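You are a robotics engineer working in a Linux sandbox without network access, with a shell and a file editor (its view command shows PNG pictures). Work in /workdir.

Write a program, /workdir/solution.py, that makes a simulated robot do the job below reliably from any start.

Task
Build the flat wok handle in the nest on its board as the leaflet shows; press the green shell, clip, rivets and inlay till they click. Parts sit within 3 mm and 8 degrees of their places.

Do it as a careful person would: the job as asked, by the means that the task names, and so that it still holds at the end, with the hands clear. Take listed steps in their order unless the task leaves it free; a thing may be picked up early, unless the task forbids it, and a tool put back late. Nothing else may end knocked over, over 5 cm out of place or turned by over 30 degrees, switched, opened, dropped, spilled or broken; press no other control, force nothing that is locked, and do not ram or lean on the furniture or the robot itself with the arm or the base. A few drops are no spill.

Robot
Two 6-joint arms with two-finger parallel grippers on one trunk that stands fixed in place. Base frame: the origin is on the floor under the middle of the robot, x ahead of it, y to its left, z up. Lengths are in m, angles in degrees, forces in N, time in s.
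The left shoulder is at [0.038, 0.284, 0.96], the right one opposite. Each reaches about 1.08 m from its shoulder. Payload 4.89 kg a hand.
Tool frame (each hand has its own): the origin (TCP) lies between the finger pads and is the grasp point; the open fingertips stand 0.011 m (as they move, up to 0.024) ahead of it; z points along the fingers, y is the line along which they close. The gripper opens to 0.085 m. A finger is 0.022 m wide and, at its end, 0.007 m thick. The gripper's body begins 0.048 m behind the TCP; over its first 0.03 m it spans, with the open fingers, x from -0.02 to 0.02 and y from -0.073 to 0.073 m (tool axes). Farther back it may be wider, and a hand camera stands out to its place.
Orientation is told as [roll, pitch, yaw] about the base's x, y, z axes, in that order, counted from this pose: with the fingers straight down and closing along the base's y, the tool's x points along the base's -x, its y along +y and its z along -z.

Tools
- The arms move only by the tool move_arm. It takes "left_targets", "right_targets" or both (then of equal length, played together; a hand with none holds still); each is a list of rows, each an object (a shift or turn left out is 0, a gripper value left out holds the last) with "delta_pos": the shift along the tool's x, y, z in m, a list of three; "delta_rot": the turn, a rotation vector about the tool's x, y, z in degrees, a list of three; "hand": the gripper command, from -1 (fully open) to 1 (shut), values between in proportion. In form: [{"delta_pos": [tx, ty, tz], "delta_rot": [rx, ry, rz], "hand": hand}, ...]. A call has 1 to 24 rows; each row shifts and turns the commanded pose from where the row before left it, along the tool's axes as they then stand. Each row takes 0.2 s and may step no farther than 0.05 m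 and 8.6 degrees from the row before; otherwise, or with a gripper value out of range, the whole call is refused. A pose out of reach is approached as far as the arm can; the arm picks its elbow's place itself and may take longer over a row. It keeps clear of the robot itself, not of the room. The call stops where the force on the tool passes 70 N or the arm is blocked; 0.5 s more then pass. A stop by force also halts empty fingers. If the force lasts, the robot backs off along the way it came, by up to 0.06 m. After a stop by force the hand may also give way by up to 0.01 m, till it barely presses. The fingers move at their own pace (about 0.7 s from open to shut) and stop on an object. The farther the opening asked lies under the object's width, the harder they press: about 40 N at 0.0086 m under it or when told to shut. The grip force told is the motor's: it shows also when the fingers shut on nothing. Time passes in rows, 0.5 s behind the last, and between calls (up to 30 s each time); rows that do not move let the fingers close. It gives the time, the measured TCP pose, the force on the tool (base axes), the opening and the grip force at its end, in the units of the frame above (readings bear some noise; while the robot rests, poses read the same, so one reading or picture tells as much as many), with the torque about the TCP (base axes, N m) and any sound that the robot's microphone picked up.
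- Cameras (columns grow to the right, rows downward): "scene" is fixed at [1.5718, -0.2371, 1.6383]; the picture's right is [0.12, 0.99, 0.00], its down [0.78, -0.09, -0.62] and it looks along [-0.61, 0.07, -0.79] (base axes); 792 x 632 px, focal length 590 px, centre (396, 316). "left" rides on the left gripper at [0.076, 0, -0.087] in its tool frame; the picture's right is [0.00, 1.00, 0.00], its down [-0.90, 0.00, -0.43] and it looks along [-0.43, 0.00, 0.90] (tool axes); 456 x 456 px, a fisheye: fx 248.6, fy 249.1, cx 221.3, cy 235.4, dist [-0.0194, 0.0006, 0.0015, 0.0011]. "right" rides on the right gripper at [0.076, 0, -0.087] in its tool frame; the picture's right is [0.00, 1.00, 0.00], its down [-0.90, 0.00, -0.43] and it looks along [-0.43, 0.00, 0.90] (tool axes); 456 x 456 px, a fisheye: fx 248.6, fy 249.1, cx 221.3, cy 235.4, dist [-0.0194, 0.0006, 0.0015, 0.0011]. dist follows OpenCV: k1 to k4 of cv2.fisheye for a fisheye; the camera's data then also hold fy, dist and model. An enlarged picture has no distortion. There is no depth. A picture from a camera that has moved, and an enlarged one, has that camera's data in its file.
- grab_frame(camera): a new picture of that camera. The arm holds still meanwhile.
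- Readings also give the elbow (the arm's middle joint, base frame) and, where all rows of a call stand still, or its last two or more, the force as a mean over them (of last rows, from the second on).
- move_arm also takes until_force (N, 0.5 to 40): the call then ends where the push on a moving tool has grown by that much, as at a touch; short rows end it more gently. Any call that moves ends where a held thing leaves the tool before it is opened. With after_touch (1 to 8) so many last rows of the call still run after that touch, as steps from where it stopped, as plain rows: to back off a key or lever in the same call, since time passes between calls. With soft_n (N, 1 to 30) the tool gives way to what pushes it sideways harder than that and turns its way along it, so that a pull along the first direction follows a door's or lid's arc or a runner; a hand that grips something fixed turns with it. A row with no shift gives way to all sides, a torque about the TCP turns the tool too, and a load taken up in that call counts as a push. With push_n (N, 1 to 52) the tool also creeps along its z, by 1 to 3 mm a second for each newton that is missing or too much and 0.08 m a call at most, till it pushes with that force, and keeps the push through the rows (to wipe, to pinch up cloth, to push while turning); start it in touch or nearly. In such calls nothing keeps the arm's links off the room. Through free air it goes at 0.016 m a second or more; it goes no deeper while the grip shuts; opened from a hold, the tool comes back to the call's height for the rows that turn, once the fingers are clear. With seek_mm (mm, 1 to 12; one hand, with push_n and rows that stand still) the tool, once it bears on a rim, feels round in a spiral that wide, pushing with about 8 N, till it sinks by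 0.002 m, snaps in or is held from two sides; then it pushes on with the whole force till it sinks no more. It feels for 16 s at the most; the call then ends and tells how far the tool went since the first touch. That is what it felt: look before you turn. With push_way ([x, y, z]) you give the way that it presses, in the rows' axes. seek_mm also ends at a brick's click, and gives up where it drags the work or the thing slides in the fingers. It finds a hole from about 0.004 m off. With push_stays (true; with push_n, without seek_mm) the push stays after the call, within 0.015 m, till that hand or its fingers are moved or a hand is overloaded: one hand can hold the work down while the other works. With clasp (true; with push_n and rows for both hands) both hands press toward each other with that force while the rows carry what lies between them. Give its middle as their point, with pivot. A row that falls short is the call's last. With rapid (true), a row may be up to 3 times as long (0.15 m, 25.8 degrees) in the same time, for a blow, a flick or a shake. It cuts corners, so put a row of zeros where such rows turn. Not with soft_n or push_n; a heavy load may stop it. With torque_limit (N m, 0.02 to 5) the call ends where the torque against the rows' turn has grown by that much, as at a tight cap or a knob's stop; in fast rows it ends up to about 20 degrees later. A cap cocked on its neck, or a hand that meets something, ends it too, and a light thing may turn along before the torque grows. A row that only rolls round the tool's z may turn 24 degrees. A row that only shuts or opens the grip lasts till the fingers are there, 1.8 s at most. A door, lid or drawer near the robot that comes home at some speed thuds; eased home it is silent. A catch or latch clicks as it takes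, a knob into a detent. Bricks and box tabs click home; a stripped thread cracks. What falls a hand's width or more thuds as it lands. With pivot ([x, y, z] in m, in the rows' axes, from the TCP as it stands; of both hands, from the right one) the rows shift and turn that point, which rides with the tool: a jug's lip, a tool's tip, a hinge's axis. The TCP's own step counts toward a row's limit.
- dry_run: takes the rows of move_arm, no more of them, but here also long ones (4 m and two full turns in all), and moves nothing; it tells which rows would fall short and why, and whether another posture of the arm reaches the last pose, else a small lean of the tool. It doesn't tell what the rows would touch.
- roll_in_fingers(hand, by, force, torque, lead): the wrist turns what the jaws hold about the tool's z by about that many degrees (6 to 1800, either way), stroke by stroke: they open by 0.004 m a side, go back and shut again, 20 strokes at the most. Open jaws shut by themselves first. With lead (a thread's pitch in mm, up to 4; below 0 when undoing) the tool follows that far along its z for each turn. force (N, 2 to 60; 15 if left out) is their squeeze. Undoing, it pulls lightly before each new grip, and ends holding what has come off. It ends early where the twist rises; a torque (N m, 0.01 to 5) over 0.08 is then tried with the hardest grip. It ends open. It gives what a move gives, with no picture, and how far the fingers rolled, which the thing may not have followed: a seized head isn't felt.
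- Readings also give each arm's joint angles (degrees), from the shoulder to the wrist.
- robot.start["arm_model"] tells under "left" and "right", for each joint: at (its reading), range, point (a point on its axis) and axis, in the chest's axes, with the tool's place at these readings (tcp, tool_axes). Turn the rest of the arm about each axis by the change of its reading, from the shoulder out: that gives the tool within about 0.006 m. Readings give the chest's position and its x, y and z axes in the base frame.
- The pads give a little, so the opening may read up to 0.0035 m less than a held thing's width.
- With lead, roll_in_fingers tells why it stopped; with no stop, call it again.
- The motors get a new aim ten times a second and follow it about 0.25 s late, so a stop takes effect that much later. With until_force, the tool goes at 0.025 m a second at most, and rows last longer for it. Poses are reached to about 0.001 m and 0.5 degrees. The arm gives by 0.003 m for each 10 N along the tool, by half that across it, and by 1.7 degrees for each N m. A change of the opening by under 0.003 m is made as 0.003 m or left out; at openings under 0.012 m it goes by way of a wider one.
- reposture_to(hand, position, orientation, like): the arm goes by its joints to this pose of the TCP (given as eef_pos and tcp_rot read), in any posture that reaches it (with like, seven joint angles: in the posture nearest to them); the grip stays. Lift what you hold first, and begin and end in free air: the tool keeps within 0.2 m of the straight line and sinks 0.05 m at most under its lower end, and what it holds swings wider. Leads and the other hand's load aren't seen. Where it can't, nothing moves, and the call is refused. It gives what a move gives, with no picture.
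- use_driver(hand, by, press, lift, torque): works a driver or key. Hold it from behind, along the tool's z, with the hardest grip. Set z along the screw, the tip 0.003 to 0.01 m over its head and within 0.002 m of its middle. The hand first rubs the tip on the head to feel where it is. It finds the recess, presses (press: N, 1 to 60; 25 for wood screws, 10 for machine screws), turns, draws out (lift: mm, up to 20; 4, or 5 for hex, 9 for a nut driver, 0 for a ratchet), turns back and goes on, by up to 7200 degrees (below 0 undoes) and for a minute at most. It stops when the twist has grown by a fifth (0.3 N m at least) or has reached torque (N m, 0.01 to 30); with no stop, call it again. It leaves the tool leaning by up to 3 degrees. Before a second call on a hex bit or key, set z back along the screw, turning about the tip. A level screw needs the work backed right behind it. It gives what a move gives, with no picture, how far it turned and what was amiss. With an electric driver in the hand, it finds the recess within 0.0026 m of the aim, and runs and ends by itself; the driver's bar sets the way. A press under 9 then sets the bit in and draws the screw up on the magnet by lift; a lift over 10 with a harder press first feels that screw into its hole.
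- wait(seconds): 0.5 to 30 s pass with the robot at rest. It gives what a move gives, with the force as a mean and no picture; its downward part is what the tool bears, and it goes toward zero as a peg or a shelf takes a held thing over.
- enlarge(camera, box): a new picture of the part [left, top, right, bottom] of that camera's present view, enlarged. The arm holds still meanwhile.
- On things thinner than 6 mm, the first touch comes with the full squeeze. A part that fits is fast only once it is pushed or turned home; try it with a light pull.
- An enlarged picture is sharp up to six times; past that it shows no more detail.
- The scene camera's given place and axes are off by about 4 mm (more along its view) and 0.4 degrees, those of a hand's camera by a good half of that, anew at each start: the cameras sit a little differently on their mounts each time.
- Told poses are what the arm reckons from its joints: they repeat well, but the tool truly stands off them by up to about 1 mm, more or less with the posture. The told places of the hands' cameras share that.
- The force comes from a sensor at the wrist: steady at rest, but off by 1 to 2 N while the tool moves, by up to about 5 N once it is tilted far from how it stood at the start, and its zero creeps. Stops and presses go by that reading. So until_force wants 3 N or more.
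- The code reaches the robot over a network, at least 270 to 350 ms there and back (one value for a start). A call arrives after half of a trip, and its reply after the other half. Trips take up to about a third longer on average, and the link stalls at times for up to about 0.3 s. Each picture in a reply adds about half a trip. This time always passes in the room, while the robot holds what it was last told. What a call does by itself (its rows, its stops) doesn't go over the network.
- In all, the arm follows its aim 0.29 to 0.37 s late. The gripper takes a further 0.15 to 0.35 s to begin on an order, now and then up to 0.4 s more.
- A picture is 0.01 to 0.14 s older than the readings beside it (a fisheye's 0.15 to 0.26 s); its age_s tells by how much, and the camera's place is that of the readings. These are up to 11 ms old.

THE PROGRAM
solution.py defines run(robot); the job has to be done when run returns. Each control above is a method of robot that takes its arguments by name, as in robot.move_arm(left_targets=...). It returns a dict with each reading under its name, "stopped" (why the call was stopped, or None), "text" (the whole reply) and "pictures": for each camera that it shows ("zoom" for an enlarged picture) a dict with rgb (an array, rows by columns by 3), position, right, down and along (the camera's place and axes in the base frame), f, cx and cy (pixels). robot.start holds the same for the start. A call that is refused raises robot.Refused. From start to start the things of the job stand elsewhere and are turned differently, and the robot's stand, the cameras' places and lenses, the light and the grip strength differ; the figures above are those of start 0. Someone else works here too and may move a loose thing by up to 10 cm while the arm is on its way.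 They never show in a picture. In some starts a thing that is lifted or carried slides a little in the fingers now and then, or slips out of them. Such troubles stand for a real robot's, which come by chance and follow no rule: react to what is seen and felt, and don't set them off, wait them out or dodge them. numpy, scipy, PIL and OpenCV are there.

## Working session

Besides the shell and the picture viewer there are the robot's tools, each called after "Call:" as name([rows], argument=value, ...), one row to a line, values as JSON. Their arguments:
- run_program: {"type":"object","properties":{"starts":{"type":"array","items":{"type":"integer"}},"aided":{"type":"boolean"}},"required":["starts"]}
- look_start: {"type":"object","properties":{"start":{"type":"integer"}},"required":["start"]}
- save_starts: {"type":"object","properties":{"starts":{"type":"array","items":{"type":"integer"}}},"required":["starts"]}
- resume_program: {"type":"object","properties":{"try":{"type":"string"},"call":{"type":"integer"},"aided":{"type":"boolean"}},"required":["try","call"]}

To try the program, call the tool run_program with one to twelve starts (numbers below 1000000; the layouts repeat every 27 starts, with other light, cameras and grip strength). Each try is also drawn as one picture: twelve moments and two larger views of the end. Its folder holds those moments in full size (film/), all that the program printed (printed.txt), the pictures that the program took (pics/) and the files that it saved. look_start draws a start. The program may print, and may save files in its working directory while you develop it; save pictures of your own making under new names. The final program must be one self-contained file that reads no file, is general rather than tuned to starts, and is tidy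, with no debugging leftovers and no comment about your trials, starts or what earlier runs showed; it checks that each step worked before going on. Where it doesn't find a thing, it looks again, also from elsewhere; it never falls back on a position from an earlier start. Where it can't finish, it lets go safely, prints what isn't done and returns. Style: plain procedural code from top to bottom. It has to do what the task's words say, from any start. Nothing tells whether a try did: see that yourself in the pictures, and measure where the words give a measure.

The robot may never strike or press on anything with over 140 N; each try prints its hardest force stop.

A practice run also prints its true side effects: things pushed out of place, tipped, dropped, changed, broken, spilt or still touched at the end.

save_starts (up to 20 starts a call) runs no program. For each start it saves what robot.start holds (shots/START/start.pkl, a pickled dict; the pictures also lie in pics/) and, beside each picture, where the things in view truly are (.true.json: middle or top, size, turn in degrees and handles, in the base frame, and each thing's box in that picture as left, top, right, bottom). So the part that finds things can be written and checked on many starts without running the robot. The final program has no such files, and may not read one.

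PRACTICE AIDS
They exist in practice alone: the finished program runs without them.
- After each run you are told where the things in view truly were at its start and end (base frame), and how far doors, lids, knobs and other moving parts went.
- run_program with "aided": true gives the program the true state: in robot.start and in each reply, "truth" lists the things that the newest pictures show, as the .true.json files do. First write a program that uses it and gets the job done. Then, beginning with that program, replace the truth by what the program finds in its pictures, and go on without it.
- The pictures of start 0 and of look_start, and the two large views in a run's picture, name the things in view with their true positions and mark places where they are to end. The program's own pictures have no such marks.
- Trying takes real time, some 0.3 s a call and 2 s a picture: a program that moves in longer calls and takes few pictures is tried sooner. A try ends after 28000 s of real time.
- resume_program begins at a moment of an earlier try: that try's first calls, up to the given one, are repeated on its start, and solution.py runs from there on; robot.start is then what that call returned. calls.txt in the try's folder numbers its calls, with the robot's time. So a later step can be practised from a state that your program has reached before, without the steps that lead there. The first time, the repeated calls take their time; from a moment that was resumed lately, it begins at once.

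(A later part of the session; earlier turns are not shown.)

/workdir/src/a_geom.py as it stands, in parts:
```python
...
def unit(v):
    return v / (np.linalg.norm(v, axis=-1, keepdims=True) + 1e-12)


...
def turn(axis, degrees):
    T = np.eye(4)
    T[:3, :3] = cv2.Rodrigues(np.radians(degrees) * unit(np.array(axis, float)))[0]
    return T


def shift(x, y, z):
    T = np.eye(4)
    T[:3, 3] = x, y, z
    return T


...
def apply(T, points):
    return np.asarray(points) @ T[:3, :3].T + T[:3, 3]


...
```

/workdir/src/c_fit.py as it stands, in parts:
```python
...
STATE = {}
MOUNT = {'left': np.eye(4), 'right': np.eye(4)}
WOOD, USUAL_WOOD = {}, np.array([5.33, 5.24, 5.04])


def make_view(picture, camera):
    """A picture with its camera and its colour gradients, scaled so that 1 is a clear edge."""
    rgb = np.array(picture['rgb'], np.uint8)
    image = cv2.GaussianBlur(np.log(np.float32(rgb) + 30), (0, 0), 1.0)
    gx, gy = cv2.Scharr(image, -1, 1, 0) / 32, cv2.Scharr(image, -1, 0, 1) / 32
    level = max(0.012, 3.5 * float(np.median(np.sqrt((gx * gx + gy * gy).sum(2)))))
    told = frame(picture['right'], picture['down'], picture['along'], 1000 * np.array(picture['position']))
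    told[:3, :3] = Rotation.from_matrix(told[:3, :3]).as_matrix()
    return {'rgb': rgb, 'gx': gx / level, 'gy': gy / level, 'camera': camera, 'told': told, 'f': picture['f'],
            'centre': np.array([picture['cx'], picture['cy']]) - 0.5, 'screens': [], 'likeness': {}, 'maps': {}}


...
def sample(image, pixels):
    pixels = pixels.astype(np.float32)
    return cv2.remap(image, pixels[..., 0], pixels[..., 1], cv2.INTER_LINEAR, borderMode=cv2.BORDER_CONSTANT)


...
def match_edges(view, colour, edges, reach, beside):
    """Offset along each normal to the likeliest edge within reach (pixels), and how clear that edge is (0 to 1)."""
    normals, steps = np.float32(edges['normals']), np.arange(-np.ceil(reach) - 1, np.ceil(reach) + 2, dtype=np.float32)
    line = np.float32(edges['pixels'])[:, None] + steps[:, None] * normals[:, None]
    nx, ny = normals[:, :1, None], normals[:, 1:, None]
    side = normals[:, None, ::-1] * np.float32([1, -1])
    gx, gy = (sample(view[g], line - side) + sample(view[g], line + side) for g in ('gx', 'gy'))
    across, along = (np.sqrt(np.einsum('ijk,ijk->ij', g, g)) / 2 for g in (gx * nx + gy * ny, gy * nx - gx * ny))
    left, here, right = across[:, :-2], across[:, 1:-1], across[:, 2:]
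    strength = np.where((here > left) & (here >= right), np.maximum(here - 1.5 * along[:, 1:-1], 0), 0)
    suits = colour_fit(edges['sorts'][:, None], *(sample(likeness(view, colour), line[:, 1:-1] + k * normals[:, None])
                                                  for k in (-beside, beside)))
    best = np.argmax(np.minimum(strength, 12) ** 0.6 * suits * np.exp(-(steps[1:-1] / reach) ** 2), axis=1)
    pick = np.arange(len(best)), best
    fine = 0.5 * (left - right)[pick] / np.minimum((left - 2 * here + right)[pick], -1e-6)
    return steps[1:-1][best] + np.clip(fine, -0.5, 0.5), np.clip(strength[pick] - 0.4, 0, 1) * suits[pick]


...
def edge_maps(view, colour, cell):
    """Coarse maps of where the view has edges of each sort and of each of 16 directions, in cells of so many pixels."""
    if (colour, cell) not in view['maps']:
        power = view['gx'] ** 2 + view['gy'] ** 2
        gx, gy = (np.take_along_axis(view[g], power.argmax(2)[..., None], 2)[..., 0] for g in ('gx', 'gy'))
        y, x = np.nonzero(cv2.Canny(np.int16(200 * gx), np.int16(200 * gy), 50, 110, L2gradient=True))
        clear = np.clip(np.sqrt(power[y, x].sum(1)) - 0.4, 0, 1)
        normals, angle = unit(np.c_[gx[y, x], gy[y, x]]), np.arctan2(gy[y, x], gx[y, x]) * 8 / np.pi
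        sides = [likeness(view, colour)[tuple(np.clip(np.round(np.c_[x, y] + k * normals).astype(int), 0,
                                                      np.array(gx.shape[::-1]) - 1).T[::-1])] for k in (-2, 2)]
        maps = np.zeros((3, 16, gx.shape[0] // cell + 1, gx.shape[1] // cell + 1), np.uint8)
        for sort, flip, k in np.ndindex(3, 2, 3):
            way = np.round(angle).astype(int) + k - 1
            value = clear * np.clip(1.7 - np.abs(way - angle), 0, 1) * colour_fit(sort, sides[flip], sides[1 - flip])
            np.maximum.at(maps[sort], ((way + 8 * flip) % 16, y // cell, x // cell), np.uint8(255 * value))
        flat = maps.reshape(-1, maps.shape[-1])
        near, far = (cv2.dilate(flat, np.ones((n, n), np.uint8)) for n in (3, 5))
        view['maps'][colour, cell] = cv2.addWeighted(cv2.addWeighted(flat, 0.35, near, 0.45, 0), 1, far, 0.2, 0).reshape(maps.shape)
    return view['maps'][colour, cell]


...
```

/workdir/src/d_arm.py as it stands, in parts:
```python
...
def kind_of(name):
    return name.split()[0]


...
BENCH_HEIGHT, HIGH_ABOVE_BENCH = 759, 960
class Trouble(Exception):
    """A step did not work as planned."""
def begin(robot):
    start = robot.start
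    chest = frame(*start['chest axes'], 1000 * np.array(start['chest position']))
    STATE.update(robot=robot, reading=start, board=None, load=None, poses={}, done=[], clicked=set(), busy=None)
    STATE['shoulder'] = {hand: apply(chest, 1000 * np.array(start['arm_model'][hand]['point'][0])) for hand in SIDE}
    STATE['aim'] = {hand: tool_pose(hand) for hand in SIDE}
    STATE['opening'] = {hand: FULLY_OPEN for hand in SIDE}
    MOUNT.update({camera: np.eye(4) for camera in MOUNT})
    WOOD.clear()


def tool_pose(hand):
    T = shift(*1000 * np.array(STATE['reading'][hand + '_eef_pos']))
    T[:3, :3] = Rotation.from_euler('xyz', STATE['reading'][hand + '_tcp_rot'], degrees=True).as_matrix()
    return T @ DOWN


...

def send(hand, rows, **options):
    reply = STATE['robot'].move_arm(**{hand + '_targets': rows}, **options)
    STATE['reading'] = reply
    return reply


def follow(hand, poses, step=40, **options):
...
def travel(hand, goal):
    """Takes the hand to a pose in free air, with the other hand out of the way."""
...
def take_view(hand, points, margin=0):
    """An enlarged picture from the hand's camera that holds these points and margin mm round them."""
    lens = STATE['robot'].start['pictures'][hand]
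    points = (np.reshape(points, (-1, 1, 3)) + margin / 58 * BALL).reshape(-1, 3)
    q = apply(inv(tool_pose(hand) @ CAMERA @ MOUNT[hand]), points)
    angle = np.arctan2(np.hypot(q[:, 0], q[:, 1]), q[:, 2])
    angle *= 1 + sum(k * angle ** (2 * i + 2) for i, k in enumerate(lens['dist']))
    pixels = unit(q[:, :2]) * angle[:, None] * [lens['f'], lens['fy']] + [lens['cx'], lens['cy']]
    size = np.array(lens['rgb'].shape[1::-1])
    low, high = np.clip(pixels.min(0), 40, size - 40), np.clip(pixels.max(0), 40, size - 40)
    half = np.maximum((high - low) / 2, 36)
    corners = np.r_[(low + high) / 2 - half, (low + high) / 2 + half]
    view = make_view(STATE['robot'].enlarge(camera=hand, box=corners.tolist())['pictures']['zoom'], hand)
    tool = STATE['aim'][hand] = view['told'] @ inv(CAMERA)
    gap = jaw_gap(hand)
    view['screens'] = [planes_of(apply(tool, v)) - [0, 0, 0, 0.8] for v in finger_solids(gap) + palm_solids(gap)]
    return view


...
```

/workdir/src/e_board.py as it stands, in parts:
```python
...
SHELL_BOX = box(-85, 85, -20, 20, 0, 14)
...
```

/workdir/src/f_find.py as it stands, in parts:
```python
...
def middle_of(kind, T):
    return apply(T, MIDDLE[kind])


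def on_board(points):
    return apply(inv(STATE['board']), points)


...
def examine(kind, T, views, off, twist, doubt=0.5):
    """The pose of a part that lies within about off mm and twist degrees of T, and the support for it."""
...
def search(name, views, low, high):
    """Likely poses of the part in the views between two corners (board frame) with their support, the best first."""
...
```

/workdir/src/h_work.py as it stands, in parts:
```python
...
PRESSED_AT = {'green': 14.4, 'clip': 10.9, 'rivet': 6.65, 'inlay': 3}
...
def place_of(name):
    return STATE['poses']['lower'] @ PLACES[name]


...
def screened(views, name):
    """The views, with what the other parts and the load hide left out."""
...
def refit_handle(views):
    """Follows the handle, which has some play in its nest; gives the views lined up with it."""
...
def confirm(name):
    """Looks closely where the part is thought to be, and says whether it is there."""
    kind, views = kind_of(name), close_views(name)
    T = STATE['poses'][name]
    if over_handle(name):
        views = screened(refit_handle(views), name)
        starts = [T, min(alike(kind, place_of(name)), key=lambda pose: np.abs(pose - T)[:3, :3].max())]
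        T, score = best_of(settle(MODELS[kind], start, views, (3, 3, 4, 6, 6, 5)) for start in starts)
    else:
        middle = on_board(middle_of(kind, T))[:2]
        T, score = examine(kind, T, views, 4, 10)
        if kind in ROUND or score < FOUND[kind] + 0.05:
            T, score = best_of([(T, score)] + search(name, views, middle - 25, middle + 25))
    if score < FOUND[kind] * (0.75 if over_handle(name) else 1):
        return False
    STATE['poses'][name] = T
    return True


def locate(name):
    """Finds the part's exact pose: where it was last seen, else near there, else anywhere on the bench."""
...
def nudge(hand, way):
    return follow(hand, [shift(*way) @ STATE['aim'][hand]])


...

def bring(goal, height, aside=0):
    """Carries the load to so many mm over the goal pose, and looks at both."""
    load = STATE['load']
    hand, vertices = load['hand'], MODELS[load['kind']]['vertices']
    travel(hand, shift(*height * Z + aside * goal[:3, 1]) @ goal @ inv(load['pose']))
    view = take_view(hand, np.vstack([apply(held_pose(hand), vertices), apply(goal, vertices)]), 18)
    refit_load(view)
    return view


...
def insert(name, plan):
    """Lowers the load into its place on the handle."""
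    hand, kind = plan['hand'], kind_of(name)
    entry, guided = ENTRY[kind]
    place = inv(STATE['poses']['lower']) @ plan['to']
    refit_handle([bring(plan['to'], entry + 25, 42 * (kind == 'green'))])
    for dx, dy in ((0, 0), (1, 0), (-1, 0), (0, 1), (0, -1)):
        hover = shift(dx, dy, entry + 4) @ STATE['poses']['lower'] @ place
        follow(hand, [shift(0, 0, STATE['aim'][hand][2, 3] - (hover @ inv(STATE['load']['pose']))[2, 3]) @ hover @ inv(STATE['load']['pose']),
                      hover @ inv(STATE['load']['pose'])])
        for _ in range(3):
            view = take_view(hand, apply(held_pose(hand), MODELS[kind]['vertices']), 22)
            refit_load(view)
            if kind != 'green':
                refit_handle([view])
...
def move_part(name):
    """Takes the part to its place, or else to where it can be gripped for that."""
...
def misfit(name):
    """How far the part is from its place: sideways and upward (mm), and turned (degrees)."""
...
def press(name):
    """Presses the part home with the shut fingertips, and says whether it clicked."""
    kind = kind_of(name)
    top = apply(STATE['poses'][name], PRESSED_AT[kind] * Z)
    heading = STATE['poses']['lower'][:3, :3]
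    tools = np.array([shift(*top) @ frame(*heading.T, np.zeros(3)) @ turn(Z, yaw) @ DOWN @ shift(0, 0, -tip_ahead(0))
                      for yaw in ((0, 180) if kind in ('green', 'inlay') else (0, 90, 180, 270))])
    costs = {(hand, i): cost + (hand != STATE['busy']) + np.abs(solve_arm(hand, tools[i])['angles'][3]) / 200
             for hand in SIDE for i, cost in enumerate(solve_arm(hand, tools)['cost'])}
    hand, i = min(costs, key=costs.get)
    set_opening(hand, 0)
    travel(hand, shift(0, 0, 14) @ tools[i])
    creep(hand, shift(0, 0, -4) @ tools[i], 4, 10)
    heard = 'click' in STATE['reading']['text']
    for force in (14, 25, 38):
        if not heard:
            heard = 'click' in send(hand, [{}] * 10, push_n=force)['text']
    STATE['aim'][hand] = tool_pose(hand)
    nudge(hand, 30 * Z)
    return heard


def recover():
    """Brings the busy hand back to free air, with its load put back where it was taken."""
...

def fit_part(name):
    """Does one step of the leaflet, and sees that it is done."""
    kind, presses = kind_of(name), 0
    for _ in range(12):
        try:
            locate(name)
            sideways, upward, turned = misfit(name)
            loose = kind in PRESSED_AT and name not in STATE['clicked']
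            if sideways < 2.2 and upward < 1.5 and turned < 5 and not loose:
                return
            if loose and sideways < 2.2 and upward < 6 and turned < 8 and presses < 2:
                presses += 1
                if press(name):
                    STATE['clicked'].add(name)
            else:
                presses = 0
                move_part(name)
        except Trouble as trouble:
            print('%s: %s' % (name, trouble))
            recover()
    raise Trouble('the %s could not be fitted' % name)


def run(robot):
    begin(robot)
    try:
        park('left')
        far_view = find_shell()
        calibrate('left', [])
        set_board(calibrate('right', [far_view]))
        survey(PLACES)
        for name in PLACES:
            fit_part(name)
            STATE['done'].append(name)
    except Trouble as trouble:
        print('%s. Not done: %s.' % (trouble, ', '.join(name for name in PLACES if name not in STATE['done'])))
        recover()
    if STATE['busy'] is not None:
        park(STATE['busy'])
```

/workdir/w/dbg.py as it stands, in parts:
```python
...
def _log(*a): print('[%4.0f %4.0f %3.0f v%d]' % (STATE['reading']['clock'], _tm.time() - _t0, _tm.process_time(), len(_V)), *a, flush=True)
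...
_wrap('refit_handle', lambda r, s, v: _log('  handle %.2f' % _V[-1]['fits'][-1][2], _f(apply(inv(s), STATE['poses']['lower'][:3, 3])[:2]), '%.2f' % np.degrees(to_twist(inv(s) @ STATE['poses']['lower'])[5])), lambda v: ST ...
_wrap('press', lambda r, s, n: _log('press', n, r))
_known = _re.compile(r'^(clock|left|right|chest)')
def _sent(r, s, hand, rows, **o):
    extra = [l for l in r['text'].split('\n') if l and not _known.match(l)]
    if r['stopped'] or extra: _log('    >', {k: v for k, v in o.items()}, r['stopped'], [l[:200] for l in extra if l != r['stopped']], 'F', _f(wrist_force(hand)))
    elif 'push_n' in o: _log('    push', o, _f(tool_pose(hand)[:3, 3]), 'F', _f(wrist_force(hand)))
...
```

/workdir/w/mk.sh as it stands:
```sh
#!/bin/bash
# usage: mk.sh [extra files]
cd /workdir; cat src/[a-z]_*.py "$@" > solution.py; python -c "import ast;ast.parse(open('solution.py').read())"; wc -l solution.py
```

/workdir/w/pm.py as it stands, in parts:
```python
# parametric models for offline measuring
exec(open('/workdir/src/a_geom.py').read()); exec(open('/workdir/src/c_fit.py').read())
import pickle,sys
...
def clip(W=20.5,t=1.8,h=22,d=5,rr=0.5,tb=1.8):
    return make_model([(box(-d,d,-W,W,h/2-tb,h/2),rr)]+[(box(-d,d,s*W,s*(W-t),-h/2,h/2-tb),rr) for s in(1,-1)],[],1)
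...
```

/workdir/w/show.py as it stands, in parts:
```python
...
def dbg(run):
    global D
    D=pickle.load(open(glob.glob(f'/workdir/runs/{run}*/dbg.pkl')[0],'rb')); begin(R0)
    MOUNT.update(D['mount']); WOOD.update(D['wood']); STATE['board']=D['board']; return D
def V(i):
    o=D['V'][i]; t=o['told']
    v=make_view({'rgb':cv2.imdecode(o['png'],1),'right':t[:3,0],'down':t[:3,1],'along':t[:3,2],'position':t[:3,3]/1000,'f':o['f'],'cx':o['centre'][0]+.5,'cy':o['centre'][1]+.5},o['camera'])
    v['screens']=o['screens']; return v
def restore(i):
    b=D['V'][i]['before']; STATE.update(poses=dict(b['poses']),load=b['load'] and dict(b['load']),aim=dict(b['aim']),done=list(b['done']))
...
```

View /workdir/w/a.png

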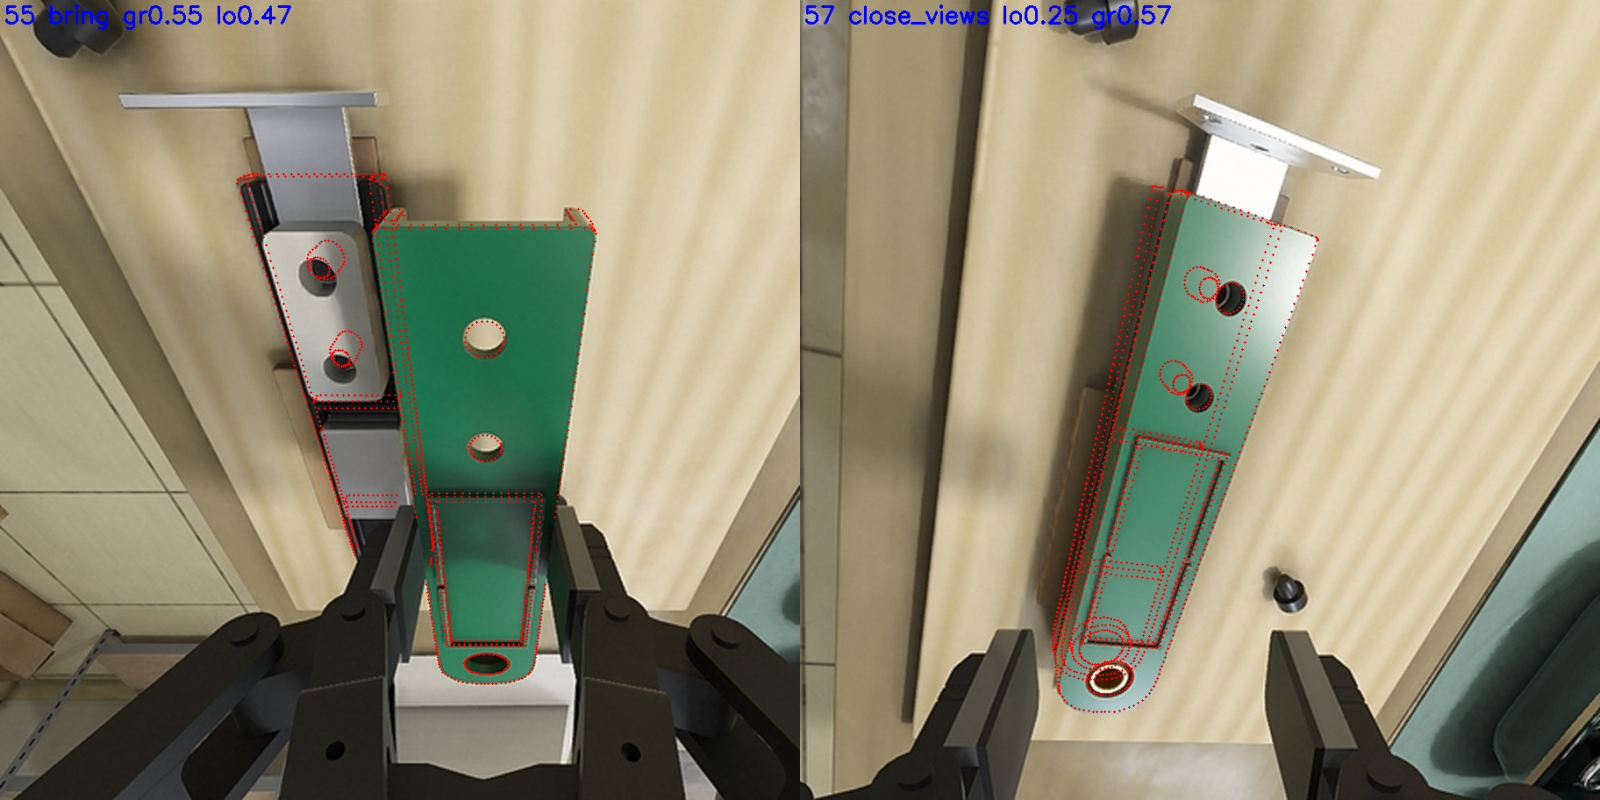

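```bash
cd /workdir && python - <<'E'
import re
def sub(f,a,b,n=1):
    s=open(f).read(); assert s.count(a)>=1,(f,a); open(f,'w').write(s.replace(a,b))
f='src/c_fit.py'
sub(f,"""return {'rgb': rgb, 'gx': gx / level, 'gy': gy / level, 'camera'""","""gx, gy = (np.int16(np.round(CLEAR_EDGE / level * g)) for g in (gx, gy))
    return {'rgb': rgb, 'gx': gx, 'gy': gy, 'camera'""")
sub(f,"WOOD, USUAL_WOOD = {}, np.array([5.33, 5.24, 5.04])","WOOD, USUAL_WOOD = {}, np.array([5.33, 5.24, 5.04])\nCLEAR_EDGE = 200")
sub(f,"scaled so that 1 is a clear edge","scaled to the picture's grain")
sub(f,"gx, gy = (sample(view[g], line - side) + sample(view[g], line + side) for g in ('gx', 'gy'))","gx, gy = (np.float32(sample(view[g], line - side) + sample(view[g], line + side)) / CLEAR_EDGE for g in ('gx', 'gy'))")
sub(f,"""power = view['gx'] ** 2 + view['gy'] ** 2""","""power = np.float32(view['gx']) ** 2 + np.float32(view['gy']) ** 2""")
sub(f,"cv2.Canny(np.int16(200 * gx), np.int16(200 * gy), 50, 110, L2gradient=True)","cv2.Canny(gx, gy, 0.25 * CLEAR_EDGE, 0.55 * CLEAR_EDGE, L2gradient=True)")
sub(f,"np.clip(np.sqrt(power[y, x].sum(1)) - 0.4, 0, 1)","np.clip(np.sqrt(power[y, x].sum(1)) / CLEAR_EDGE - 0.4, 0, 1)")
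sub(f,"unit(np.c_[gx[y, x], gy[y, x]]), np.arctan2","unit(np.float32(np.c_[gx[y, x], gy[y, x]])), np.arctan2")
f='src/d_arm.py'
sub(f,"clicked=set(), busy=None","clicked=False, busy=None")
sub(f,"""    STATE['reading'] = reply
    return reply
""","""    STATE['reading'] = reply
    listen(reply)
    return reply
""")
sub(f,"def send(hand, rows",'''def listen(reply):
    sounds = reply['text'].partition('heard:')[2]
    STATE['clicked'] |= 'snap' in sounds or 'click' in sounds


def send(hand, rows''')
sub(f,"""    view = make_view(STATE['robot'].enlarge(camera=hand, box=corners.tolist())['pictures']['zoom'], hand)
""","""    reply = STATE['robot'].enlarge(camera=hand, box=corners.tolist())
    listen(reply)
    view = make_view(reply['pictures']['zoom'], hand)
""")
f='src/h_work.py'
sub(f,"""        views = screened(refit_handle(views), name)
""","""        views = screened(views if kind == 'green' else refit_handle(views), name)
""")
sub(f,'''def bring(goal, height, aside=0):''','''def bring(goal, height):''')
sub(f,"shift(*height * Z + aside * goal[:3, 1]) @ goal","shift(0, 0, height) @ goal")
sub(f,"""    refit_handle([bring(plan['to'], entry + 25, 42 * (kind == 'green'))])
""","""    if kind == 'green':
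        travel(hand, shift(0, 0, 75) @ plan['to'] @ plan['grip'] @ shift(-25, 60, 0))
        refit_handle([take_view(hand, apply(STATE['poses']['lower'], SHELL_BOX), 5)])
    else:
        refit_handle([bring(plan['to'], entry + 25)])
""")
sub(f,"""    heard = 'click' in STATE['reading']['text']
    for force in (14, 25, 38):
        if not heard:
            heard = 'click' in send(hand, [{}] * 10, push_n=force)['text']
    STATE['aim'][hand] = tool_pose(hand)
    nudge(hand, 30 * Z)
    return heard
""","""    for force in (24, 38):
        if not STATE['clicked']:
            send(hand, [{}] * 8, push_n=force)
    STATE['aim'][hand] = tool_pose(hand)
    nudge(hand, 30 * Z)
""")
sub(f,", and says whether it clicked.",", harder if it does not click.")
s=open(f).read()
a=s.index("def fit_part"); b=s.index("def run(")
s=s[:a]+'''def fit_part(name):
    """Does one step of the leaflet, and sees that it is done."""
    kind, presses = kind_of(name), 0
    STATE['clicked'] = False
    for _ in range(7):
        try:
            locate(name)
            sideways, upward, turned = misfit(name)
            if STATE['clicked'] and sideways < 3 and upward < 3 and turned < 8:
                return
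            STATE['clicked'] = False
            if kind not in PRESSED_AT and sideways < 2.2 and upward < 1.5 and turned < 5:
                return
            if kind in PRESSED_AT and sideways < 2.2 and upward < 7 and turned < 8 and presses < 2:
                presses += 1
                press(name)
            else:
                presses = 0
                move_part(name)
        except Trouble as trouble:
            print('%s: %s' % (name, trouble))
            recover()
    raise Trouble('the %s could not be fitted' % name)


'''+s[b:]
sub_=s.replace("""            STATE['done'].append(name)
""","""            STATE['done'].append(name)
            if name == 'green':
                green = STATE['poses']['green']
                STATE['poses']['lower'] = shift(*green[:2, 3], BENCH_HEIGHT) @ turn(Z, np.degrees(np.arctan2(green[1, 0], green[0, 0])))
                STATE['poses']['green'] = place_of('green')
""")
open(f,'w').write(sub_)
f='w/dbg.py'
sub(f,"_log('press', n, r)","_log('press', n, STATE['clicked'])")
sub(f,"r['stopped'], [l[:200]","r['stopped'] and r['stopped'].replace('the force on the tool changed by as much as was asked', 'touch')[:60], [l[:200]")
E
cat > w/c1.py <<'E'
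exec(open('/workdir/w/show.py').read().split("if __name__")[0])
dbg('012_start27')
for i,j,k in ((22,23,'tang'),(37,38,'balance'),(45,46,'liner')):
    restore(i); vs=[V(i),V(j)]; T=STATE['poses'][k]
    print(examine(k,T,vs,4,10)[1], vs[0]['rgb'].shape, np.abs(vs[0]['gx']).max())
    m=on_board(middle_of(k,T))[:2]; print([s for _,s in search(k,vs,m-25,m+25)])
E
python w/c1.py && w/mk.sh w/dbg.py
```

```text
0.729854122743297 (456, 456, 3) 3357
[np.float64(0.7297188041086893)]
0.5574781507856811 (456, 456, 3) 4752
[np.float64(0.5603164122786538)]
0.7498365051545586 (456, 456, 3) 4598
[np.float64(0.7393950199295257)]
1711 solution.py
```

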